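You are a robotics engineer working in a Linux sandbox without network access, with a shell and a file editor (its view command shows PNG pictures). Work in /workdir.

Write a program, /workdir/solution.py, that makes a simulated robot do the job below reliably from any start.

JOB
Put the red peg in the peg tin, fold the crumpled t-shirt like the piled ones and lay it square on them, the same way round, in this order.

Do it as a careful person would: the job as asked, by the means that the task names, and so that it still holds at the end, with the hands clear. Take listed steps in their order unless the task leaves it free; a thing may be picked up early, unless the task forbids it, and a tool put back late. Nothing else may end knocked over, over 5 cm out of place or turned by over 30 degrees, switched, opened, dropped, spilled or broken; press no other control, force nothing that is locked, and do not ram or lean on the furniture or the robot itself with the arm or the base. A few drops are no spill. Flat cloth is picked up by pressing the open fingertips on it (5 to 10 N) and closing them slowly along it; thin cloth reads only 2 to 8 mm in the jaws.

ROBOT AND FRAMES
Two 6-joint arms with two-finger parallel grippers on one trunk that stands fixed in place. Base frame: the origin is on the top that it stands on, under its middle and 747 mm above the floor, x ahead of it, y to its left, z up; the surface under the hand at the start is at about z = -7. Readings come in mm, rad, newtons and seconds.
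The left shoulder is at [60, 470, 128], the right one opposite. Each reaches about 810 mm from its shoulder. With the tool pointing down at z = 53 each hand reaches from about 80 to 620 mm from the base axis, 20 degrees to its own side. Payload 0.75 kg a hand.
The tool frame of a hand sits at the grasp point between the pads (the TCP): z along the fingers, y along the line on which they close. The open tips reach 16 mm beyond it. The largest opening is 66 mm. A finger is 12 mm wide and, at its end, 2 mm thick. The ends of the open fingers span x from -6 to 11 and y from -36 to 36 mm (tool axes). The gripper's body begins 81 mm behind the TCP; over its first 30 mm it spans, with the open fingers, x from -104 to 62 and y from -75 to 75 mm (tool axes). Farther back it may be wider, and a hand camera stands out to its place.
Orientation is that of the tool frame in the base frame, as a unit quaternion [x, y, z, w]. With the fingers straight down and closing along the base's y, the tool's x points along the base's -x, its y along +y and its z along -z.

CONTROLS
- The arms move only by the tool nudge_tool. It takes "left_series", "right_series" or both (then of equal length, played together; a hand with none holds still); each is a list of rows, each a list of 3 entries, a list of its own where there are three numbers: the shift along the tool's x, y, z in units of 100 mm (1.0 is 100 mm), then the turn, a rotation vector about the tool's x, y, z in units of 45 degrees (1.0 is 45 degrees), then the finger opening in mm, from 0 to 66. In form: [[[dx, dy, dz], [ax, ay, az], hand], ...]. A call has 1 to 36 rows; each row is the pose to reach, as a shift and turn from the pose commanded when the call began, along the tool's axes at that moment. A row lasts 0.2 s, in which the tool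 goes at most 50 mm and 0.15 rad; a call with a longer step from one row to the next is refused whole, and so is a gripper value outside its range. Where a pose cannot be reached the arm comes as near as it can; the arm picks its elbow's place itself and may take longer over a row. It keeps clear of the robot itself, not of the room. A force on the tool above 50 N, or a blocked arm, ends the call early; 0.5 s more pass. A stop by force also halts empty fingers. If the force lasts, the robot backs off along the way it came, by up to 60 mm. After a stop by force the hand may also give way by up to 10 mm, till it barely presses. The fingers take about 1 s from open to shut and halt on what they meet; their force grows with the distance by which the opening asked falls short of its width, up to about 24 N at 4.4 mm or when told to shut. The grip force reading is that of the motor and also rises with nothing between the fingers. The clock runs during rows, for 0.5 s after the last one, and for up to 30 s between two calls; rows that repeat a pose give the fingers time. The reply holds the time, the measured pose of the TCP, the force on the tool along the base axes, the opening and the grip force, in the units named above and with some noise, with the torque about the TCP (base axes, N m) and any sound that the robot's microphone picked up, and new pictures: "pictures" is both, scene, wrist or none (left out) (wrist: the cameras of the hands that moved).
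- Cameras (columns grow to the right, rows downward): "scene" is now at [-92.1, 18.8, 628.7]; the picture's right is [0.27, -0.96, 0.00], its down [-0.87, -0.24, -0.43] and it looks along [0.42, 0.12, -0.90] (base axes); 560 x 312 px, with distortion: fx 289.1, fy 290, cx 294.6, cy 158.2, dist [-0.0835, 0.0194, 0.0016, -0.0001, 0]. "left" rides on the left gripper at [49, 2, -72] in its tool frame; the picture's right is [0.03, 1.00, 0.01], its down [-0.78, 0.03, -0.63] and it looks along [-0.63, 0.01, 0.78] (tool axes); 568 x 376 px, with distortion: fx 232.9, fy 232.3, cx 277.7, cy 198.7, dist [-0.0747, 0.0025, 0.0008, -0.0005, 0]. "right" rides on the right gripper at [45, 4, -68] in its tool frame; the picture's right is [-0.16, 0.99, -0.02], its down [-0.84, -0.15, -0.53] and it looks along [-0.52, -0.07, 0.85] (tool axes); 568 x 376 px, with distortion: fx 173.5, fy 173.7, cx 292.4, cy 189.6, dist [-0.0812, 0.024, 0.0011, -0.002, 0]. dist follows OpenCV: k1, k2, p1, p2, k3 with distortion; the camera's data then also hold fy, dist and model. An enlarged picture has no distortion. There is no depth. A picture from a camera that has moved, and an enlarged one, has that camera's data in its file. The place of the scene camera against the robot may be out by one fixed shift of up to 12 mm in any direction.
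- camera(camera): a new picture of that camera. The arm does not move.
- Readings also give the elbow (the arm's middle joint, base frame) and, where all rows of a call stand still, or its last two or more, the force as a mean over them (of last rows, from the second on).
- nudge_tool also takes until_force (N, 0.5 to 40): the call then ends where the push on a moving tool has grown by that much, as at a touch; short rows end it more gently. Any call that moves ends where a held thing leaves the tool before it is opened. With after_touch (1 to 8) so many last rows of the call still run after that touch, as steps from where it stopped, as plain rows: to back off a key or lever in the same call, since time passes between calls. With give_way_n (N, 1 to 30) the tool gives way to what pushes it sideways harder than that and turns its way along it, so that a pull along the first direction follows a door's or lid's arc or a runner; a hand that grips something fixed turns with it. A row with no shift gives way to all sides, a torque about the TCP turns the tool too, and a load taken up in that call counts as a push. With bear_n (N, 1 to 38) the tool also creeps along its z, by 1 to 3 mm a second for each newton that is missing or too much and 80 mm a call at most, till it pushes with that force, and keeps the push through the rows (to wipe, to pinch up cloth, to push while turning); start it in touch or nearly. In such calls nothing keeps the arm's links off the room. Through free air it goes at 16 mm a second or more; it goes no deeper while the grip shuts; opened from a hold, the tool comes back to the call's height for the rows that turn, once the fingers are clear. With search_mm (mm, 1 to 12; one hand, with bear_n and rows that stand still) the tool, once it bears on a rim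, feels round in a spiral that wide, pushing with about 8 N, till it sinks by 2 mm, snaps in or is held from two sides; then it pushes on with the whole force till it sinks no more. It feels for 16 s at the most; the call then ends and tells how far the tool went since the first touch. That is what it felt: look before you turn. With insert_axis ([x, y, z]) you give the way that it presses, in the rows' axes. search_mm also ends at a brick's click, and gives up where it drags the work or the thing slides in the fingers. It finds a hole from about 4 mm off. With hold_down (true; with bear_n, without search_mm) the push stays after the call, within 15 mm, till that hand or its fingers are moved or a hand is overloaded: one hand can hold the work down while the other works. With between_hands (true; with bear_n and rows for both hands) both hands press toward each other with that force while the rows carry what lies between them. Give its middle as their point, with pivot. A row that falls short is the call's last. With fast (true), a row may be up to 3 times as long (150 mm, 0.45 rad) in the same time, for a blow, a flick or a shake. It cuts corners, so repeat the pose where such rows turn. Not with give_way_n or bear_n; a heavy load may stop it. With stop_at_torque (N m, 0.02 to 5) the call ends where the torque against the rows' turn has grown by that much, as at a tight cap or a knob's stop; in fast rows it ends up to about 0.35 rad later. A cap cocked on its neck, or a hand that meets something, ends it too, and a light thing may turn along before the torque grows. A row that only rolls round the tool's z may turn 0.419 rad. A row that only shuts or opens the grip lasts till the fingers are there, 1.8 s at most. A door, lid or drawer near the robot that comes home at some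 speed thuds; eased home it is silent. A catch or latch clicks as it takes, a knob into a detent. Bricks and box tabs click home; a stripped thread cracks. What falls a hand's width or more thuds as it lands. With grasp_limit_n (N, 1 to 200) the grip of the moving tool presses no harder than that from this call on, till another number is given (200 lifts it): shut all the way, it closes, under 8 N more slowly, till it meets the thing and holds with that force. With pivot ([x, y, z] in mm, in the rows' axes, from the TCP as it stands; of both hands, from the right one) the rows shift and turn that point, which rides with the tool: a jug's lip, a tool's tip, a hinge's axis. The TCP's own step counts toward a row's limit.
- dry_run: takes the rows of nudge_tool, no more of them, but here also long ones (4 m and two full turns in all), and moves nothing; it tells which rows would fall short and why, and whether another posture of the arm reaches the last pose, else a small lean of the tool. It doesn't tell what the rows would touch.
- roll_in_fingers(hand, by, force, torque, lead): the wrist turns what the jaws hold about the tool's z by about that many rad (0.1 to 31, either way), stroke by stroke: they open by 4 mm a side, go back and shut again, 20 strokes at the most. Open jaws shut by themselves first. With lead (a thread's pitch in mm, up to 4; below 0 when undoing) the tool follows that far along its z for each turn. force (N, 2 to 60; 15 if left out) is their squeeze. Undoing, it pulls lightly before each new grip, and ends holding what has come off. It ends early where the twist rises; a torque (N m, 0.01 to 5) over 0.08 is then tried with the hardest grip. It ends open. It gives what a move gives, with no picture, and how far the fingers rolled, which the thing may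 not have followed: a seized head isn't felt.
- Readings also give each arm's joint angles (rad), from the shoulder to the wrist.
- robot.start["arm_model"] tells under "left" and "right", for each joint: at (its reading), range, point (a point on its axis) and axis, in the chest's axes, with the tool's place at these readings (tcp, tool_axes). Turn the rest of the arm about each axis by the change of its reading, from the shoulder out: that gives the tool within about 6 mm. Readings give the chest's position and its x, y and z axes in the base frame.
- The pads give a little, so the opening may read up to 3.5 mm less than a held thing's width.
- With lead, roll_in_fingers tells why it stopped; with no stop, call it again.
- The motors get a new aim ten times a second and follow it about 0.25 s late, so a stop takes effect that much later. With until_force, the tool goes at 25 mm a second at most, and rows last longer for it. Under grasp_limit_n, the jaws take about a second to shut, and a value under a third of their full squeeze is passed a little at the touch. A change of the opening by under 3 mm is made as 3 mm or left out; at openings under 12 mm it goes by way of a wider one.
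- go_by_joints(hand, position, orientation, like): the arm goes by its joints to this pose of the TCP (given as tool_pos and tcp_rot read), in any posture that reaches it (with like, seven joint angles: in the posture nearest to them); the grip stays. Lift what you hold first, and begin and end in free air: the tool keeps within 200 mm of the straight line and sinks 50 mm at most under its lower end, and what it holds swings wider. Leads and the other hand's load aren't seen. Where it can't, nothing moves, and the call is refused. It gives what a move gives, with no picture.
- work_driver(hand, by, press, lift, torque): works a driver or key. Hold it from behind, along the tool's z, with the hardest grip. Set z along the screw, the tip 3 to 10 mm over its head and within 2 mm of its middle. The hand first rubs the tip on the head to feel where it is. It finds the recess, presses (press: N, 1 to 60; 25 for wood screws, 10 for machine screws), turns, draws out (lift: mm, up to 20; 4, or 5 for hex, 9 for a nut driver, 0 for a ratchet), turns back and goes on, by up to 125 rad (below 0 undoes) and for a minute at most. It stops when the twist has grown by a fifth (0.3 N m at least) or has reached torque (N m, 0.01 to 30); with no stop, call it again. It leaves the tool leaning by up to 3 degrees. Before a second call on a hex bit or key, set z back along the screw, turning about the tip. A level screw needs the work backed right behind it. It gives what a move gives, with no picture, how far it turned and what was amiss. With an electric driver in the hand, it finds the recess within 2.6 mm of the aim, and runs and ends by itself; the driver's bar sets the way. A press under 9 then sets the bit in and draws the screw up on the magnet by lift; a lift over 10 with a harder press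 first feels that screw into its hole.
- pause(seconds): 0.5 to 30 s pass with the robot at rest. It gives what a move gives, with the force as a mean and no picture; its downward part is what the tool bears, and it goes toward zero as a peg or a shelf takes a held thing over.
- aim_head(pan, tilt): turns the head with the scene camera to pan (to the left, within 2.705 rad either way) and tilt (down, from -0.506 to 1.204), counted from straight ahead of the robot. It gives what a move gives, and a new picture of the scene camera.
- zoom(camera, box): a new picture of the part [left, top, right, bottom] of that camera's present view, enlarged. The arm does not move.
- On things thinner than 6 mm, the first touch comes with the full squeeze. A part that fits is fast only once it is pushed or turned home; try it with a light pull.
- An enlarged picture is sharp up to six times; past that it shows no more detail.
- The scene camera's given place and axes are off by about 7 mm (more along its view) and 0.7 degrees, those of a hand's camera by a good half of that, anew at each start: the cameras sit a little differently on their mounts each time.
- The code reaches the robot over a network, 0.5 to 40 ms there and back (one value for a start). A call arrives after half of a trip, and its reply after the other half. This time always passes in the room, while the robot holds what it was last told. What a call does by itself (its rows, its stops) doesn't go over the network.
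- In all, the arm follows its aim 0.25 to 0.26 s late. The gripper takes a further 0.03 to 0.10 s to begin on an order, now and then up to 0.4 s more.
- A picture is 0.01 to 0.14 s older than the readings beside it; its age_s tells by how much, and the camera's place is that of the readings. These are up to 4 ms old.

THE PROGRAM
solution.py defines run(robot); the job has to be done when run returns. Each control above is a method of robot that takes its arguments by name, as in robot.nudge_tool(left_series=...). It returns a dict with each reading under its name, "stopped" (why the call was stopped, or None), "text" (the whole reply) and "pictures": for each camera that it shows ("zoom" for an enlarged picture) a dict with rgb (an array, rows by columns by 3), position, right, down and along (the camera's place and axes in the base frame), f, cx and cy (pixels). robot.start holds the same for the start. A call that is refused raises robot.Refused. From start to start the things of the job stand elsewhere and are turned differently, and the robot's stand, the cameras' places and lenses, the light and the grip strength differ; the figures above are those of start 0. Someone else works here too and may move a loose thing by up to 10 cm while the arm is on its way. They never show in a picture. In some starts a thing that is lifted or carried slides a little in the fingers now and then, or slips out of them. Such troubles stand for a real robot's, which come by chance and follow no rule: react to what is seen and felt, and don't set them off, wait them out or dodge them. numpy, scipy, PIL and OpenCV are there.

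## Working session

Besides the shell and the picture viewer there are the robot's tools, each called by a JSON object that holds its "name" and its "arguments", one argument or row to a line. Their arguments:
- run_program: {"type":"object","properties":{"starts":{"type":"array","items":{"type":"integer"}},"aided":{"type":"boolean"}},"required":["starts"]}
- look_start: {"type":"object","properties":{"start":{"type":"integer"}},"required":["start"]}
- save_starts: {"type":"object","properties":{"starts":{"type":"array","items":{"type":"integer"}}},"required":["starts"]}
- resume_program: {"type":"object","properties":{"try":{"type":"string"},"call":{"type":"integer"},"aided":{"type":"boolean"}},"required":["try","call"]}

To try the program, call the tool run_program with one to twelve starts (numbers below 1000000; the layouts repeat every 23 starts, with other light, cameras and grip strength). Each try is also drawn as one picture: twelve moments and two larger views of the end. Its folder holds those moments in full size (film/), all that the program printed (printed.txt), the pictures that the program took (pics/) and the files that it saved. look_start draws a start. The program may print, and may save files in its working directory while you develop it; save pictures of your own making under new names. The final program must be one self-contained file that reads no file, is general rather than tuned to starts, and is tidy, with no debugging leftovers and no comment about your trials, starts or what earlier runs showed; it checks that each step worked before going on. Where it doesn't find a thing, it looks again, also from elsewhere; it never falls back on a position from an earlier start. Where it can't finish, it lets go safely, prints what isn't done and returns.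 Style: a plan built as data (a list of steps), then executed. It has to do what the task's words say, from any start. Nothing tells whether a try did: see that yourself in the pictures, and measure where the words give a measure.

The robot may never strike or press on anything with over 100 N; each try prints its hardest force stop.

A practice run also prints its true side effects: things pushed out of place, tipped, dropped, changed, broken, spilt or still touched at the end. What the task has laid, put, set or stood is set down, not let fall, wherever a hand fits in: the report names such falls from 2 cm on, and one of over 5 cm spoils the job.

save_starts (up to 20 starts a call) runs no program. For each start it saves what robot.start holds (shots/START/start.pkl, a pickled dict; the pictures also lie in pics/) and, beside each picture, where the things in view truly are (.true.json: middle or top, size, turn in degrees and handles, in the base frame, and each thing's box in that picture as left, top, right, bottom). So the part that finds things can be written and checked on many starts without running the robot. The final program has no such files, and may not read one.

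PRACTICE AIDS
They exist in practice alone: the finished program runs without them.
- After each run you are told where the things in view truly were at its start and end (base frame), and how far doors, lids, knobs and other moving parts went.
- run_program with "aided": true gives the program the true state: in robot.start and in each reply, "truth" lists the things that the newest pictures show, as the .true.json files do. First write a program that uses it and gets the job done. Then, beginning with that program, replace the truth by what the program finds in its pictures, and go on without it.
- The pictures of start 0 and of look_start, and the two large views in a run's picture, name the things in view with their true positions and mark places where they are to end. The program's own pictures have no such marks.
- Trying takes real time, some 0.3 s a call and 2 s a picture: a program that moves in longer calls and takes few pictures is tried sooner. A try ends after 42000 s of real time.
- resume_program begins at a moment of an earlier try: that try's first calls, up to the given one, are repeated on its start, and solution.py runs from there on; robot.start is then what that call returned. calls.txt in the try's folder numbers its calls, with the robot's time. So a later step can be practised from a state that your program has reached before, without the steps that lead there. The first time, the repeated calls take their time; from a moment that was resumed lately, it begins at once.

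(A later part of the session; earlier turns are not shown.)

```bash
cd /workdir && ls && wc -l src/*.py dev/*.py && cat mk.sh && cat dev/f3.py
```

```text
__pycache__
aims
dev
ev.py
ev2.py
ev3.py
ev4.py
ev5.py
ev6.py
ev7.py
ev8.py
ev9.py
mk.sh
mk0.sh
mont.py
moved.py
pics
queue
runs
shots
solution.py
src
st.py
start0
tmp
     9 src/00_head.py
   217 src/10_motion.py
   114 src/20_camera.py
   193 src/30_things.py
   301 src/40_job.py
   184 src/50_spread.py
   226 src/60_fold.py
    54 src/70_plan.py
    92 dev/dbg.py
   111 dev/dbg0.py
    13 dev/e1.py
    23 dev/e10.py
    30 dev/e11.py
    23 dev/e12.py
     5 dev/e2.py
    13 dev/e3.py
    27 dev/e4.py
    20 dev/e5.py
    14 dev/e6.py
    14 dev/e7.py
    22 dev/e8.py
    18 dev/e9.py
    17 dev/f1.py
     5 dev/f2.py
    10 dev/f3.py
    11 dev/f4.py
    18 dev/f5.py
   129 dev/lib0.py
  1913 total
cat src/[0-8]*.py dev/dbg.py dev/$1.py > solution.py; python3 -m py_compile solution.py
S={506:{},507:{},509:{},510:{},511:{},512:{},514:{},515:{},516:{},517:dict(flip=1,cap=360),518:dict(flip=1,cap=360),521:dict(flip=1,cap=360)}
def run(robot):
    i=list(S).index(START)
    V.update(cap=330);V.update(S[START]);log(V)
    J=begin(robot)
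    PLAN[-1]=PLAN[-1]._replace(tries=1)
    if V.get('flip'):
        k=[s.do for s in PLAN].index(turn_face_up);PLAN.insert(k,PLAN[k])
    execute(J,PLAN)
    if J.on_pile: scan(J,'scan');pat(J);see_packet(J);inspect(J)
```

```bash
cd /workdir && cat src/00_head.py src/10_motion.py src/20_camera.py
```

```text
"""Put the red peg in its tin, fold the crumpled t-shirt and lay it on the pile."""

from collections import Counter, namedtuple
from contextlib import suppress

import cv2
import numpy as np
from scipy.optimize import least_squares
from scipy.spatial.transform import Rotation


# ---------------------------------------------------------------- geometry

HANDS = ("left", "right")
SIDE = {"left": 1.0, "right": -1.0}
UP = np.array([0.0, 0.0, 1.0])
FINGERS_DOWN = Rotation.from_quat([0, 1, 0, 0])
TIP = 16.0  # from the TCP to the fingertips
WIDE = 66.0  # largest opening
ROW_S = 0.2
SAG = 0.02  # mm that a hand hangs below its aim, for each mm from the shoulder
SPRING_LEVER = 540.0  # at this distance from the shoulder the arm gives 1 mm to a newton
# Balls (x, y, z, radius) that enclose a hand, from its fingertips in tool axes, and the trunk with its head.
HAND_BALLS = np.array([(0, 62, -112, 22), (0, -62, -112, 22), (-72, 0, -125, 36), (62, 0, -95, 30),
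                       (0, 0, -60, 22), (0, 0, -150, 45), (0, 0, -216, 48)], float)
TRUNK_BALLS = np.array([(-0.146 * z, 0, z, 28 if z < 600 else 70) for z in range(30, 631, 30)])


class Trouble(Exception):
    """A step did not work."""


class Miss(Trouble):
    """A step did not get under way, and has left things as they were."""


def vec(*values):
    return np.array(values, float)


def unit(v):
    v = np.asarray(v, float)
    return v / max(np.linalg.norm(v), 1e-9)


def at(xy, z):
    return vec(xy[0], xy[1], z)


def heading(v):
    return np.degrees(np.arctan2(v[1], v[0]))


def direction(degrees):
    return vec(np.cos(np.radians(degrees)), np.sin(np.radians(degrees)))


def wrap(degrees, period=360.0):
    return (degrees + period / 2) % period - period / 2


def turn(yaw):
    return Rotation.from_euler("z", yaw, degrees=True)


def pointing(yaw, lean=0.0, toward=None):
    """Fingers down, closing across the heading `yaw`, with the tips leaned to the heading `toward`."""
    d = direction(yaw if toward is None else toward)
    tilt = Rotation.from_rotvec(np.radians(lean) * vec(d[1], -d[0], 0))
    return tilt * turn(yaw) * FINGERS_DOWN


def hand_balls(tip, rot):
    """Centre and radius of each ball round a hand in this pose."""
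    return zip(tip + rot.apply(HAND_BALLS[:, :3]), HAND_BALLS[:, 3])


def trunk_gap(tip, rot):
    """The room between the trunk and a hand in this pose."""
    return min((np.linalg.norm(TRUNK_BALLS[:, :3] - centre, axis=1) - TRUNK_BALLS[:, 3]).min() - radius
               for centre, radius in hand_balls(tip, rot))


# ---------------------------------------------------------------- arms

Way = namedtuple("Way", "tip rot opening", defaults=(None, None, None))
Posture = namedtuple("Posture", "stretch roll bend spin")


class Arms:
    """Moves the fingertips through poses given in the base frame."""

    def __init__(self, robot):
        self.robot = robot
        self.reading = robot.start
        self.shoulder, self.links, self.aim = {}, {}, {}
        self.offset = {hand: np.zeros(3) for hand in HANDS}
        for hand in HANDS:
            model = robot.start["arm_model"][hand]
            chain = np.array([model["point"][i] for i in (1, 3, 5)] + [model["tcp"]])
            self.shoulder[hand] = chain[0] + robot.start["chest position"]
            self.links[hand] = np.linalg.norm(np.diff(chain, axis=0), axis=1)
            self.aim[hand] = Way(self.tip(hand), self.rot(hand), min(self.opening(hand), WIDE))

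    def rot(self, hand):
        return Rotation.from_quat(self.reading[hand + "_tcp_rot"])

    def tip(self, hand):
        return self.reading[hand + "_tool_pos"] + TIP * self.rot(hand).apply(UP) + self.offset[hand]

    def correct(self, hand, shift):
        """Take note that the fingertips lie this far from where they are read."""
        self.offset[hand] = self.offset[hand] + shift
        self.aim[hand] = self.aim[hand]._replace(tip=self.aim[hand].tip + shift)

    def opening(self, hand):
        return self.reading[hand + "_opening"]

    def bearing(self, hand, point):
        """Heading from the shoulder to a point."""
        return heading(np.asarray(point[:2]) - self.shoulder[hand][:2])

    def posture(self, hand, tip, rot):
        """Stretch of the arm (1 is straight) and its wrist angles in a pose, elbow up."""
        upper, fore, palm = self.links[hand]
        _, across, along = rot.as_matrix().T
        wrist = tip - (palm + TIP) * along - self.shoulder[hand]
        span = np.linalg.norm(wrist)
        out = unit(at(wrist, 0))
        hinge = np.cross(UP, out)
        rise = np.arcsin(wrist[2] / span) + np.arccos(
            np.clip((upper**2 + span**2 - fore**2) / (2 * upper * span), -1, 1))
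        forearm = unit(wrist - upper * (np.cos(rise) * out + np.sin(rise) * UP))
        axis = unit(np.cross(forearm, along))
        return Posture(span / (upper + fore),
                       np.arctan2(np.cross(hinge, axis) @ forearm, hinge @ axis),
                       np.arccos(np.clip(forearm @ along, -1, 1)),
                       np.arctan2(np.cross(axis, across) @ along, axis @ across))

    def reaches(self, hand, tip, rot):
        p = self.posture(hand, self.upheld(hand, Way(tip)).tip, rot)
        return p.stretch < 0.98 and abs(p.roll) < 1.8 and 0.3 < p.bend < 2.05 and abs(p.spin) < 2.8

    def leaning(self, hand, tip, yaw=None, least=0.0):
        """The pose with the smallest lean away from the shoulder that reaches `tip`."""
        tip = np.asarray(tip, float)
        toward = self.bearing(hand, tip)
        for lean in np.arange(least, 100, 2.0):
            rot = pointing(toward if yaw is None else yaw, lean, toward)
            if self.reaches(hand, tip, rot):
                return Way(tip, rot)
        raise Trouble(f"the {hand} hand cannot reach {np.round(tip)}")

    def upheld(self, hand, way):
        """The aim that ends up at `way`, given that the arm sags."""
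        if way.tip is None:
            return way
        return way._replace(tip=way.tip + SAG * np.linalg.norm((way.tip - self.shoulder[hand])[:2]) * UP)

    def move(self, ways, speed=220.0, **options):
        """Go through waypoints ({hand: Way or list of Ways}); unset fields stay as they are."""
        ways = {h: w if isinstance(w, list) else [w] for h, w in ways.items()}
        now = {h: self.aim[h] for h in ways}
        rows = []
        for leg in zip(*ways.values()):
            goal = {h: Way(*(old if new is None else new for old, new in zip(now[h], w)))
                    for h, w in zip(ways, leg)}
            shift = {h: goal[h].tip - now[h].tip for h in ways}
            twist = {h: (goal[h].rot * now[h].rot.inv()).as_rotvec() for h in ways}
            count = max(1, *(int(np.ceil(max(np.linalg.norm(shift[h]) / (speed * ROW_S),
                                             np.linalg.norm(twist[h]) / 0.145))) for h in ways))
            rows += [{h: Way(now[h].tip + part * shift[h],
                             Rotation.from_rotvec(part * twist[h]) * now[h].rot, goal[h].opening)
                      for h in ways} for part in np.arange(1, count + 1) / count]
            now = rows[-1]
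        for first in range(0, len(rows), 36):
            if not self.play(rows[first:first + 36], **options):
                return False
        return True

    def play(self, rows, **options):
        """One call of nudge_tool; True if it ran to its end."""
        series = {}
        for hand in rows[0]:
            back = self.aim[hand].rot.inv()
            series[hand + "_series"] = [
                [((back.apply(w.tip - self.aim[hand].tip - TIP * w.rot.apply(UP)) + TIP * UP) / 100).tolist(),
                 ((back * w.rot).as_rotvec() / (np.pi / 4)).tolist(), float(w.opening)]
                for w in (row[hand] for row in rows)]
        self.reading = self.robot.nudge_tool(**series, **options)
        text = self.reading["text"]
        whole = not self.reading["stopped"] and "out of reach" not in text
        for hand, last in rows[-1].items():
            if whole:
                self.aim[hand] = last
            elif "on the row's line" in text:
                start = self.aim[hand].tip
                line = unit(last.tip - start)
                self.aim[hand] = last._replace(tip=start + line * ((self.tip(hand) - start) @ line))
            else:
                self.aim[hand] = Way(self.tip(hand), self.rot(hand), last.opening)
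        return whole

    def grip(self, hands, opening):
        self.move({h: Way(opening=opening) for h in hands})

    def lag(self, hand):
        """How far the fingertips rest from where they were sent."""
        return self.tip(hand) - self.aim[hand].tip

    def press(self, rows, force, **options):
        """Play rows while the hands creep toward pressing with this force, and note where that leaves their aims."""
        self.play(rows, bear_n=force, **options)
        for hand in rows[0]:
            lever = np.linalg.norm((self.tip(hand) - self.shoulder[hand])[:2])
            sunk = self.reading[hand + "_contact_force"][2] * (lever / SPRING_LEVER) ** 2
            self.aim[hand] = self.aim[hand]._replace(tip=at(self.aim[hand].tip, self.tip(hand)[2] - sunk))

    def bear(self, hand, rows=7, force=5.0):
        """Creep down until the hand presses with this force."""
        self.press([{hand: self.aim[hand]}] * rows, force, insert_axis=self.aim[hand].rot.inv().apply(-UP).tolist())

    def wipe(self, slides, rows=8, force=5.0):
        """Slide the fingertips ({hand: shift}) while they press."""
        self.press([{h: self.aim[h]._replace(tip=self.aim[h].tip + part * slide) for h, slide in slides.items()}
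                    for part in np.arange(1, rows + 1) / rows], force)

# ---------------------------------------------------------------- cameras

class Picture:
    """A picture with its camera; `error` shifts (mm) and turns (rad) the camera in its own axes."""

    def __init__(self, data, error=np.zeros(6)):
        self.data, self.rgb = data, data["rgb"]
        axes = np.array([data["right"], data["down"], data["along"]], float).T
        self.position = data["position"] + axes @ error[:3]
        self.axes = axes @ Rotation.from_rotvec(error[3:6]).as_matrix()
        self.focal = vec(data["f"], data.get("fy", data["f"]))
        self.centre = vec(data["cx"], data["cy"])
        self.radial = data.get("dist", (0, 0))[:2]

    def bulge(self, flat):
        r2 = np.minimum((flat**2).sum(-1, keepdims=True), 5.0)
        return 1 + self.radial[0] * r2 + self.radial[1] * r2**2

    def project(self, points):
        local = (points - self.position) @ self.axes
        flat = local[..., :2] / np.maximum(local[..., 2:], 1.0)
        return self.centre + self.focal * flat * self.bulge(flat)

    def ray(self, pixels):
        flat = seen = (pixels - self.centre) / self.focal
        for _ in range(8):
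            flat = seen / self.bulge(flat)
        return flat @ self.axes[:, :2].T + self.axes[:, 2]

    def on_level(self, pixels, z):
        """Where (x, y) the rays of these pixels meet the level `z`."""
        ray = self.ray(pixels)
        return self.position[:2] + ray[..., :2] * (z - self.position[2]) / np.minimum(ray[..., 2:], -1e-3)


def find_fingertips(picture, tip, rot):
    """The pixel where the dark wedge of the shut fingers ends, and how well it fits (0 to 1)."""
    _, across, along = rot.as_matrix().T

    def wedge(length, margin=0):
        half = 1.5 + 0.48 * length
        outline = tip + np.array([1.5 * across, half * across - length * along,
                                  -half * across - length * along, -1.5 * across])
        pixels = picture.project(outline) - picture.project(tip) + 100
        mask = cv2.fillPoly(np.zeros((201, 201), np.uint8), [np.round(pixels * 16).astype(np.int32)], 1, shift=4)
        return cv2.dilate(mask, disc(margin)) > 0

    red = channels(picture)[0]
    dark, light = np.percentile(red, (4, 70))
    finger = np.clip(2 * (light - red) / max(light - dark, 0.1) - 0.5, 0, 1)
    inner, ring = wedge(28), wedge(22, 12) & ~wedge(60)
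    _, fit, _, pixel = cv2.minMaxLoc(cv2.filter2D(finger, -1, inner / inner.sum() - ring / ring.sum()))
    return vec(*pixel), fit


def channels(picture):
    """Logarithms of red, green and blue, whose differences do not change with the light."""
    return cv2.split(np.log(cv2.GaussianBlur(picture.rgb.astype(np.float32), (0, 0), 0.8) + 8))


def disc(radius):
    return cv2.getStructuringElement(cv2.MORPH_ELLIPSE, (2 * radius + 1,) * 2)


def patches(mask):
    """Outer outlines (column, row) of the patches of a mask, largest first."""
    found = cv2.findContours(mask.astype(np.uint8), cv2.RETR_EXTERNAL, cv2.CHAIN_APPROX_NONE)[0]
    return [c[:, 0] for c in sorted(found, key=cv2.contourArea, reverse=True)]


def filled(shape, outlines):
    return cv2.fillPoly(np.zeros(shape, np.uint8), outlines, 1)


def area(outline):
    return cv2.contourArea(outline.astype(np.float32))


def middle_of(outline):
    moments = cv2.moments(outline.astype(np.float32))
    return vec(moments["m10"], moments["m01"]) / moments["m00"]


def depth_in(outline, point):
    """How far a point lies inside an outline; below 0 outside."""
    return cv2.pointPolygonTest(outline.astype(np.float32), (float(point[0]), float(point[1])), True)


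class Box(namedtuple("Box", "centre yaw length width", defaults=(0.0, 0.0))):
    """A rectangle on the table; its own axes run along `yaw` and to the left of it."""

    @classmethod
    def around(cls, outline):
        centre, (a, b), angle = cv2.minAreaRect(outline.astype(np.float32))
        return cls(vec(*centre), wrap(angle if a >= b else angle + 90, 180), max(a, b), min(a, b))

    @property
    def axes(self):
        return np.array([direction(self.yaw), direction(self.yaw + 90)])

    @property
    def outline(self):
        return self.centre + vec((1, 1), (-1, 1), (-1, -1), (1, -1)) * (self.length / 2, self.width / 2) @ self.axes

    def point(self, along, across):
        return self.centre + vec(along, across) @ self.axes

    def local(self, points):
        return (points - self.centre) @ self.axes.T

    def beyond(self, points):
        """How far points lie outside the rectangle's sides; below 0 inside."""
        return (np.abs(self.local(points)) - (self.length / 2, self.width / 2)).max(-1)
```

```bash
cd /workdir && cat src/30_things.py
```

```text
# ---------------------------------------------------------------- things on the table

GRID = 1.5  # mm to a cell of the view from above
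PEG_SIZE = (70.0, 20.0)
TRUNK_FOOT, ARM_FEET = 66.0, 325.0  # the robot's own feet end and begin this far from its middle
TIN_HEIGHT, PILE_HEIGHT, BASKET_HEIGHT, PEG_HEIGHT = 34.0, 41.0, 74.0, 16.0


class View:
    """A region ((x, y) low and high) of the table as one picture shows it."""

    def __init__(self, picture, region, table):
        self.picture, self.table, self.low = picture, table, vec(*region[0])
        self.xy = np.dstack(np.meshgrid(*(np.arange(a, b, GRID) for a, b in zip(*region)), indexing="ij"))
        self.red, self.green, self.blue = channels(picture)
        rows, columns = self.red.shape
        seen = picture.on_level(np.dstack(np.meshgrid(np.arange(columns), np.arange(rows))), table)
        self.within = ((seen > region[0]) & (seen < region[1])).all(-1)

    def above(self, image, height):
        """An image of the picture's size, seen from above as if it all lay at this height."""
        points = np.dstack([self.xy, np.full(self.xy.shape[:2], self.table + height)])
        return cv2.remap(image.astype(np.float32), self.picture.project(points).astype(np.float32),
                         None, cv2.INTER_LINEAR)

    def footprints(self, mask, *heights):
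        """Outlines (x, y) of the masked things, whose sides are upright between these heights."""
        cells = np.all([self.above(mask, height) > 0.5 for height in heights], axis=0)
        return [self.low + GRID * patch[:, ::-1] for patch in patches(cells)]

    def closed(self, mask, gap):
        """The mask with its gaps of up to about so many mm filled."""
        radius = int(np.ceil(gap * self.picture.focal[0] / 1440))
        return cv2.morphologyEx(mask.astype(np.uint8), cv2.MORPH_CLOSE, disc(radius))

    def standing_out(self, tint, by):
        """Convex patches that have this much more of a tint than the table."""
        mask = self.closed(self.within & (tint > np.median(tint[self.within]) + by), 9)
        return filled(mask.shape, [cv2.convexHull(patch) for patch in patches(mask)])

    def patch_like(self, tint, size, *heights):
        """Outline of the most tinted patch of about this length and width, or None."""
        def misfit(outline):
            return np.linalg.norm(vec(*Box.around(outline)[2:]) - size)

        found = [outline for by in (1.2, 0.9, 0.7, 0.55, 0.42, 0.3, 0.22, 0.15)
                 for outline in self.footprints(self.standing_out(tint, by), *heights)[:3]]
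        found = [outline for outline in found if misfit(outline) < 0.22 * size[0]]
        return min((o for o in found if depth_in(o, found[0].mean(0)) > 0), key=misfit, default=None)

    def cloth(self):
        """Pixels of the green shirts, with their prints."""
        over_red, over_both = self.green - self.red, 2 * self.green - self.red - self.blue
        mask = self.within & (over_red > 0.2) & (over_both > 0.25)
        if mask.any():
            mask = ((over_red > max(0.5 * np.median(over_red[mask]) - 0.09, 0.06))
                    & (over_both > 0.6 * np.median(over_both[mask]) - 0.14) & (self.green > self.blue - 0.12))
        return filled(mask.shape, patches(cv2.morphologyEx(mask.astype(np.uint8), cv2.MORPH_OPEN, disc(1))))


def find_peg(view, tin):
    """The peg-sized bar outside the tin that is redder and more sharply drawn than the table, or None."""
    red, green, blue = (view.above(c - np.median(c[view.within]), 0.6 * PEG_HEIGHT)
                        for c in (view.red, view.green, view.blue))
    warm = (red - green > -0.25) & (2 * green - red - blue < 0.25) & (red > -1.2)
    warm = cv2.erode(cv2.morphologyEx(warm.astype(np.float32), cv2.MORPH_CLOSE, disc(4)), disc(3))
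    warm *= (np.linalg.norm(view.xy, axis=-1) > TRUNK_FOOT) & (np.abs(view.xy[..., 1]) < ARM_FEET)
    warm *= (tin.beyond(view.xy) > 3) & (view.above(view.cloth(), 8) < 0.5)

    def relief(image, cells):
        return image - cv2.GaussianBlur(image * warm, (0, 0), cells) / (cv2.GaussianBlur(warm, (0, 0), cells) + 1e-3)

    redness = np.maximum(relief(red - green, 20) + 0.3 * np.minimum(relief(red, 20), 0), 0)
    marks = warm * np.minimum(redness + 1.6 * np.maximum(np.abs(relief(green, 3)) - 0.03, 0), 0.4)
    cells = np.dstack(np.mgrid[-36:37, -36:37]) * GRID
    best, peg = 0.15, None
    for yaw in range(0, 180, 5):
        beyond = Box(0, yaw, *PEG_SIZE).beyond(cells)
        inner, ring = np.clip(0.5 - beyond / 4, 0, 1), (beyond > 3) & (beyond < 13)
        fits = cv2.filter2D(marks, -1, inner / inner.sum() - 1.3 * ring / ring.sum(), borderType=cv2.BORDER_CONSTANT)
        _, fit, _, (column, row) = cv2.minMaxLoc(fits)
        if fit > best:
            best, peg = fit, Box(view.xy[row, column], yaw, *PEG_SIZE)
    find_peg.best = best  # DEV
    return peg


def find_tin(view):
    outline = view.patch_like(1.6 * view.green - view.blue, (141, 76), 0, TIN_HEIGHT + 1)
    return None if outline is None else Box.around(outline)


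def red_area_in(view, tin):
    """How much (square mm) of the mouth of the tin is clearly redder than the tin itself."""
    warmth, depth = (view.above(tint, TIN_HEIGHT)[tin.beyond(view.xy) < -8]
                     for tint in (view.red - view.green, view.red + 0.5 * view.blue - 1.5 * view.green))
    return ((warmth > np.median(warmth) + 0.25) & (depth > np.median(depth) + 0.35)).sum() * GRID**2


def free_place_in(view, tin):
    """A place in the tin, away from the blue pegs that lie there already."""
    taken = tin.local(view.xy[(tin.beyond(view.xy) < 0) & (view.above(view.blue - view.red, PEG_HEIGHT) > 0.1)])
    return tin.point(*(-np.clip(taken.mean(0), (-14, -10), (14, 10)))) if len(taken) else tin.centre


def find_basket(view):
    outlines = view.footprints(view.standing_out(view.blue - view.cloth(), 0.45), BASKET_HEIGHT)
    return outlines[0] if outlines else None


def find_pile(view):
    for outline in view.footprints(view.cloth(), 8, PILE_HEIGHT - 6):
        box = Box.around(outline)
        if 190 < box.length < 290 and 150 < box.width < 240 and area(outline) > 0.85 * box.length * box.width:
            return box
    return None


def loose_cloth(view, pile, *heights):
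    """Outlines of the cloth that is not the pile."""
    mask = view.cloth()
    grown = pile._replace(length=pile.length + 22, width=pile.width + 18).outline
    corners = view.picture.project(np.array([at(xy, view.table + z) for xy in grown for z in (5, PILE_HEIGHT)]))
    cv2.fillPoly(mask, [cv2.convexHull(corners.astype(np.int32))], 0)
    return [outline for outline in view.footprints(view.closed(mask, 16), *heights) if area(outline) > 500]


def find_print(view, outline, height):
    """The middle of the pale print on the chest within this outline, or None."""
    cells = np.round((outline - view.low) / GRID).astype(np.int32)[:, ::-1]
    inside = cv2.erode(filled(view.xy.shape[:2], [cells]), disc(10)) > 0
    if not inside.any():
        return None
    tint, light = view.above(view.red - view.blue, height), view.above(view.red, height)
    vivid = min(np.median(view.above(view.green - view.red, height)[inside]), 0.48)
    pale = inside & (tint > np.median(tint[inside]) + 0.25 * vivid) & (light > np.median(light[inside]) + 0.43 * vivid)
    pale = cv2.morphologyEx(pale.astype(np.uint8), cv2.MORPH_OPEN, disc(1))
    groups = [(pale & filled(pale.shape, [patch])) > 0 for patch in patches(cv2.dilate(pale, disc(10)))]
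    ink = view.xy[max(groups, key=np.sum, default=pale > 0)]
    return ink.mean(0) if len(ink) * GRID**2 > 2000 else None


def extent(points, start, end, share=50):
    """How far points (place, reach) reach between two places, as a percentile over that stretch."""
    slices = [points[(points[:, 0] >= a) & (points[:, 0] < a + 5), 1] for a in np.arange(start, end, 5)]
    reaches = [s.max() for s in slices if s.size]
    if not reaches:
        raise Trouble("an edge of the shirt is not where it should be")
    return np.percentile(reaches, share)


class Shape:
    """Cloth in the axes of a frame: u from the collar toward the hem, v to the left."""

    def __init__(self, outlines, frame):
        self.points = frame.local(np.vstack(outlines))

    def side(self, hand, start, end, share=50):
        """How far the cloth reaches to one side between two values of u."""
        return extent(self.points * (1, SIDE[hand]), start, end, share)

    def end(self, way, start, end, share=50):
        """The u of the far (way 1) or near (way -1) end between two values of v."""
        return way * extent(self.points[:, ::-1] * (1, way), min(start, end), max(start, end), share)

    def corner(self, hand):
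        """The u of a far corner and how far it lies to its side, from the edges that meet there."""
        end, out = self.points[np.argmax(self.points @ direction(SIDE[hand] * 40))] * (1, SIDE[hand])
        for _ in range(2):
            end = self.end(1, SIDE[hand] * (out - 45), SIDE[hand] * (out - 12))
            out = self.side(hand, end - 45, end - 12)
        return end, out


Tip = namedtuple("Tip", "point outward")


def tips_of(outline, reach=45.0):
    """The corners that stick out of an outline."""
    way = np.r_[0, np.cumsum(np.linalg.norm(np.diff(outline, axis=0), axis=1))]
    line = np.column_stack([np.interp(np.arange(0, way[-1], 2.0), way, c) for c in outline.T])
    span = int(reach / 2)
    before, after = np.roll(line, span, axis=0) - line, np.roll(line, -span, axis=0) - line
    angle = np.abs(wrap(heading(before.T) - heading(after.T)))
    tips = []
    for i in np.argsort(angle):
        inward = unit(before[i] + after[i])
        if (angle[i] < 130 and depth_in(outline, line[i] + 10 * inward) > 0
                and all(np.linalg.norm(line[i] - tip.point) > 0.8 * reach for tip in tips)):
            tips.append(Tip(line[i], -inward))
    return tips
```

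```bash
cd /workdir && cat src/40_job.py
```

```text
# ---------------------------------------------------------------- looking and handling

HEAD = (0.0, 1.19)  # pan and tilt that show the whole table
OTHER_HEADS = ((0.5, 1.1), (-0.5, 1.1), (0.0, 0.9))
TABLE = ((-140, -380), (590, 380))
PEG_REGION = ((20, -380), (520, 240))
BASKET_REGION = ((150, 150), (590, 650))
SIGHTINGS = {"left": ((500, 170), (380, 60), (230, -15), (210, 190)),
             "right": ((500, -200), (360, -60), (230, 15), (150, -230))}
FREE_LANE = ((510, 90), (260, 80))  # where a load is drawn onto the table when it has to be set down
BARE_SPOTS = ((450, 150), (500, 200), (400, 50), (320, -20), (370, 230))


class Job:
    """What the robot knows of the room, and the moves that the steps share."""

    def __init__(self, robot):
        self.robot, self.arms = robot, Arms(robot)
        self.camera_error = np.zeros(6)
        self.head = self.overview = None
        self.table = -5.0
        self.tin = self.pile = self.basket = self.shirt = None
        self.next_tip = None  # near where to lift the shirt if it has to be spread anew
        self.lifts = 0  # how often the shirt has been lifted by a tip
        self.crease = None  # where along the crease each hand holds
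        self.on_pile = False

    def turn_head(self, head):
        if head != self.head:
            self.head = head
            self.overview = self.robot.aim_head(pan=head[0], tilt=head[1])["pictures"]["scene"]

    def picture_of(self, points):
        """An enlarged picture that takes in these points."""
        pixels = Picture(self.overview, self.camera_error).project(np.array(points, float))
        low, high, whole = pixels.min(0), pixels.max(0), vec(*self.overview["rgb"].shape[1::-1])
        size = whole * np.clip(((high - low) / whole).max(), 1 / 6, 0.99)
        corner = np.clip((low + high - size) / 2, 0, whole - size - 0.01)
        zoom = self.robot.zoom(camera="scene", box=np.r_[corner, corner + size].tolist())
        return Picture(zoom["pictures"]["zoom"], self.camera_error)

    def view(self, region, head=HEAD):
        self.turn_head(head)
        xs, ys = zip(*region)
        return View(self.picture_of([(x, y, self.table + 10) for x in xs for y in ys]), region, self.table)

    def seek(self, name, find, region, last_seen=None):
        """Find a thing in a region; failing that, look again with the hands away and the head turned."""
        thing = find(self.view(region))
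        for head in (HEAD,) + OTHER_HEADS:
            if thing is None:
                self.park()
                thing = find(self.view(TABLE, head))
        if thing is None and last_seen is None:
            raise Trouble(f"cannot see {name}")
        return thing or last_seen

    def obstacles(self):
        """Outline and height of each thing that stands on the table."""
        things = (self.tin.outline, TIN_HEIGHT), (self.pile.outline, PILE_HEIGHT), (self.basket, BASKET_HEIGHT)
        return [thing for thing in things if thing[0] is not None]

    def is_free(self, xy):
        """Whether open fingers can come down on the table here."""
        return all(depth_in(outline, xy) < -26 for outline, _ in self.obstacles())

    def has_room(self, tip, rot):
        """Whether the body of a hand in this pose keeps off the things on the table."""
        return all(np.hypot(min(depth_in(outline, centre), 0), max(centre[2] - self.table - height, 0)) > radius + 9
                   for outline, height in self.obstacles() for centre, radius in hand_balls(tip, rot))

    def above(self, xy, height):
        return at(xy, self.table + height)

    def park(self, hands=HANDS):
        """Raise the hands and take them to the sides, out of the view."""
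        arms = self.arms
        arms.move({h: [arms.leaning(h, at(arms.aim[h].tip, max(arms.aim[h].tip[2], 150))),
                       arms.leaning(h, (300, SIDE[h] * 440, 190))] for h in hands})

    def hover(self, ways, height, clearance=60.0):
        """Bring the fingertips down to `height` over the given poses, making up for the arms' lag."""
        arms = self.arms
        if not arms.move({h: [w._replace(tip=w.tip + (height + clearance) * UP), Way(w.tip + (height + 10) * UP)]
                          for h, w in ways.items()}):
            raise Miss("a hand did not get to its place")
        arms.move({h: Way(w.tip + height * UP - arms.lag(h), arms.aim[h].rot * arms.rot(h).inv() * arms.aim[h].rot)
                   for h, w in ways.items()})

    def lower(self, hand, height):
        """Sink gently to this height over the table, or until something is met; gives the height reached."""
        arms = self.arms
        for _ in range(2):
            left = arms.tip(hand)[2] - self.table - height
            if left > 1.5:
                arms.move({hand: Way(arms.aim[hand].tip - left * UP)}, speed=25, until_force=6)
        return arms.tip(hand)[2] - self.table

    def pinch(self, ways, outlines=None, thickness=(1, 1), steps=np.zeros((2, 2)), force=7, stages=8):
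        """Press the open fingertips on the cloth, shut them and lift a little; gives where each hand took hold.

        More force and more stages of shutting take up more layers. A hand whose bite is thinner than its
        `thickness` lets go and tries again, one of its `steps` further on.
        """
        arms, todo, places = self.arms, ways, {}
        self.hover(ways, 8)
        if outlines:
            self.check_unmoved(outlines)
        for tries_left in (3, 2, 1, 0):
            for hand, way in todo.items():
                arms.bear(hand, rows=force + 2, force=force)
                places[hand] = way.tip[:2]
            closing = {h: [Way(opening=o) for o in np.linspace(w.opening, 0, stages + 1)[1:]] for h, w in todo.items()}
            if not arms.move(closing):
                arms.grip(todo, 0)
            arms.move({h: Way(arms.aim[h].tip + 28 * UP) for h in todo}, speed=60)
            log('   bite', tries_left, {h: arms.opening(h) for h in todo})  # DEV
            todo = {h: todo[h]._replace(tip=todo[h].tip + at(step, 0))
                    for h, least, step in zip(HANDS, thickness, steps) if h in todo and arms.opening(h) < least}
            if not todo or not tries_left:
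                break
            for hand in todo:
                arms.bear(hand)
            arms.move({h: Way(opening=w.opening) for h, w in todo.items()})
            self.hover(todo, 8, 20)
            force += 1
        if not all(map(self.holds, ways)):
            raise Miss("the fingers did not take up the cloth")
        self.next_tip = None
        return places

    def check_unmoved(self, outlines):
        """Check that the shirt shows nowhere but within the outlines that it had."""
        for outline in loose_cloth(self.view(around(outlines[0].mean(0), 330)), self.pile, 6)[:1]:
            if np.percentile([max(depth_in(old, point) for old in outlines) for point in outline[::8]], 12) < -14:
                raise Miss("the shirt has moved")

    def holds(self, hand):
        return self.arms.aim[hand].opening == 0 and self.arms.opening(hand) > 0.6

    def check_hold(self, hands):
        for hand in hands:
            if not self.holds(hand):
                raise Trouble(f"the {hand} hand has no hold")

    def guide(self, ways, as_measured=False, **options):
        """Go through waypoints, making up for the arms' usual sag, or for the one that they have now."""
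        arms = self.arms
        return arms.move({h: [way._replace(tip=way.tip - arms.lag(h)[2] * UP) if as_measured else arms.upheld(h, way)
                              for way in ways[h]] for h in ways}, **options)

    def carry(self, ways, **options):
        """Move with something in the hands and check that it is still there."""
        arrived = self.guide(ways, **options)
        self.check_hold(ways)
        if not arrived:
            raise Trouble("a move was cut short")

    def lay_down(self, hand):
        """Draw what hangs from a hand onto the free part of the table, so that it lies stretched out."""
        arms, (start, end) = self.arms, FREE_LANE
        high = arms.aim[hand].tip[:2] + 40 * unit(start - arms.aim[hand].tip[:2])
        self.guide({hand: [arms.leaning(hand, self.above(xy, z)) for xy, z in ((high, 440), (start, 420), (end, 70))]})

    def let_go(self):
        """Set down whatever the hands hold, and take them away."""
        arms = self.arms
        raised = [h for h in HANDS if self.holds(h) and arms.tip(h)[2] > self.table + 45]
        for hand in sorted(HANDS, key=lambda h: (h in raised, h == "left")):
            if hand in raised[:1]:
                with suppress(Trouble):
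                    self.lay_down(hand)
            if self.holds(hand) and hand not in raised[1:]:
                self.lower(hand, 6)
            arms.grip([hand], min(arms.opening(hand) + 20, WIDE))
            with suppress(Trouble):
                self.park([hand])


def around(xy, reach):
    return xy - reach, xy + reach


# ---------------------------------------------------------------- steps: getting ready

def calibrate(job):
    """Sight the shut fingertips to learn how far camera and arms are out."""
    arms, sights = job.arms, []
    job.turn_head(HEAD)
    arms.grip(HANDS, 0)
    job.park()
    for hand, spots in SIGHTINGS.items():
        for i, spot in enumerate(spots):
            sight = at(spot, 120) - job.overview["position"]
            slant = np.degrees(np.arccos(-unit(sight)[2]))
            rot = pointing(heading(sight) - SIDE[hand] * 20 * (i % 2), max(54 - slant, 0), heading(sight) + 180)
            arms.move({hand: Way(at(spot, 120), rot)})
            tip = arms.tip(hand)
            picture = job.picture_of([tip + (x, y, 0) for x in (-55, 55) for y in (-55, 55)])
            pixel, fit = find_fingertips(picture, tip, arms.rot(hand))
            if fit > 0.5:
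                sights.append((HANDS.index(hand), tip, picture.data, pixel))
        job.park([hand])

    def misses(x):
        return np.array([Picture(data, x[:6]).on_level(pixel, tip[2]) - tip[:2] - x[6:].reshape(2, 2)[k]
                         for k, tip, data, pixel in sights]).reshape(-1, 2)

    usual = vec(9, 9, 11, 0.012, 0.012, 0.012, 4, 2, 4, 2)
    error = least_squares(lambda x: np.r_[misses(x).ravel() / 2, x / usual], 0 * usual, x_scale=usual, loss="soft_l1").x
    if (np.linalg.norm(misses(error), axis=1) < 6).sum() < 5:
        raise Trouble("the fingertips were not seen clearly")
    job.camera_error = error[:6]
    for hand, shift in zip(HANDS, error[6:].reshape(2, 2)):
        arms.correct(hand, at(shift, 0))


def locate_pile(job):
    """Find the pile; its axes run toward the collars, which lie ahead."""
    pile = job.seek("the pile", find_pile, TABLE, job.pile)
    job.pile = find_pile(job.view(around(pile.centre, 165))) or pile


def survey(job):
    """Find the things that stand on the table."""
    job.tin = job.seek("the peg tin", find_tin, PEG_REGION, job.tin)
    locate_pile(job)
    job.basket = find_basket(job.view(BASKET_REGION))


def feel_table(job):
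    """Touch the table on a bare spot to learn its height."""
    arms, view = job.arms, job.view(TABLE)
    things = view.footprints(view.cloth(), 0) + [box.outline for box in (job.tin, find_peg(view, job.tin)) if box]
    things += [job.basket] if job.basket is not None else []
    spot = min(BARE_SPOTS, key=lambda xy: max((depth_in(thing, xy) for thing in things), default=0))
    job.hover({"left": Way(job.above(spot, 0), pointing(arms.bearing("left", spot)), 0)}, 20, 110)
    arms.bear("left", rows=16)
    if abs(arms.tip("left")[2] - job.table) > 17:
        raise Trouble("the table was not felt where it should be")
    job.table = arms.tip("left")[2]
    job.park(["left"])


# ---------------------------------------------------------------- steps: the peg

def peg_holds(job, peg, place):
    """A hand and its orientations to take the peg, to carry it and to lay it lengthwise in the tin."""
    tilts = sorted(((lean, cant) for lean in range(0, 41, 5) for cant in range(-20, 21, 5)),
                   key=lambda tilt: tilt[0] + 3 * abs(tilt[1]))
    for lean, cant in tilts:
        for hand in ("right", "left"):
            def rots(xy, axis):
                yaws = sorted((axis, axis + 180), key=lambda yaw: abs(wrap(yaw - job.arms.bearing(hand, xy) / 2)))
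                poses = [turn(yaw) * Rotation.from_euler("x", cant, degrees=True) * pointing(0, lean) for yaw in yaws]
                return [rot for rot in poses if all(job.arms.reaches(hand, job.above(xy, z), rot) for z in (0, 150))]

            take, lay = rots(peg.centre, peg.yaw), rots(place, job.tin.yaw)
            if take and lay:
                return hand, take[0], job.arms.leaning(hand, job.above(place, 150)).rot, lay[0]
    raise Trouble("the red peg is out of reach")


def stow_peg(job):
    """Set the red peg down in the tin."""
    arms = job.arms
    if peg_is_stowed(job):
        return
    peg = job.seek("the red peg", lambda view: find_peg(view, job.tin), PEG_REGION)
    log("peg", peg, find_peg.best)  # DEV
    hand, take, bring, lay = peg_holds(job, peg, job.tin.centre)
    arms.move({hand: Way(job.above(peg.centre, 150), take, 46)})
    again = find_peg(job.view(around(peg.centre, 150)), job.tin)
    log("peg", again, find_peg.best)  # DEV
    if again and np.linalg.norm(again.centre - peg.centre) > 20:
        raise Trouble("the red peg has moved")
    job.hover({hand: Way(job.above(peg.centre, 0))}, 24, 20)
    if job.lower(hand, 3) > PEG_HEIGHT - 4:
        raise Trouble("the fingers came down on something")
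    arms.grip([hand], 0)
    job.check_hold([hand])
    grasp_height = arms.tip(hand)[2] - job.table
    job.carry({hand: [Way(job.above(peg.centre, 110)), Way(job.above(job.tin.centre, 150), bring), Way(rot=lay)]})

    view = job.view(around(job.tin.centre, 170))
    job.tin = find_tin(view) or job.tin
    place = job.above(free_place_in(view, job.tin), grasp_height)
    job.hover({hand: Way(place)}, TIN_HEIGHT + 8, 30)
    job.lower(hand, grasp_height + 5)
    arms.grip([hand], arms.opening(hand) + 10)
    arms.move({hand: Way(arms.aim[hand].tip + 80 * UP)})
    job.park([hand])
    if not peg_is_stowed(job):
        raise Trouble("the red peg is not in the tin")


def peg_is_stowed(job):
    job.tin = job.seek("the peg tin", find_tin, PEG_REGION)
    return red_area_in(job.view(around(job.tin.centre, 110)), job.tin) > 55
```

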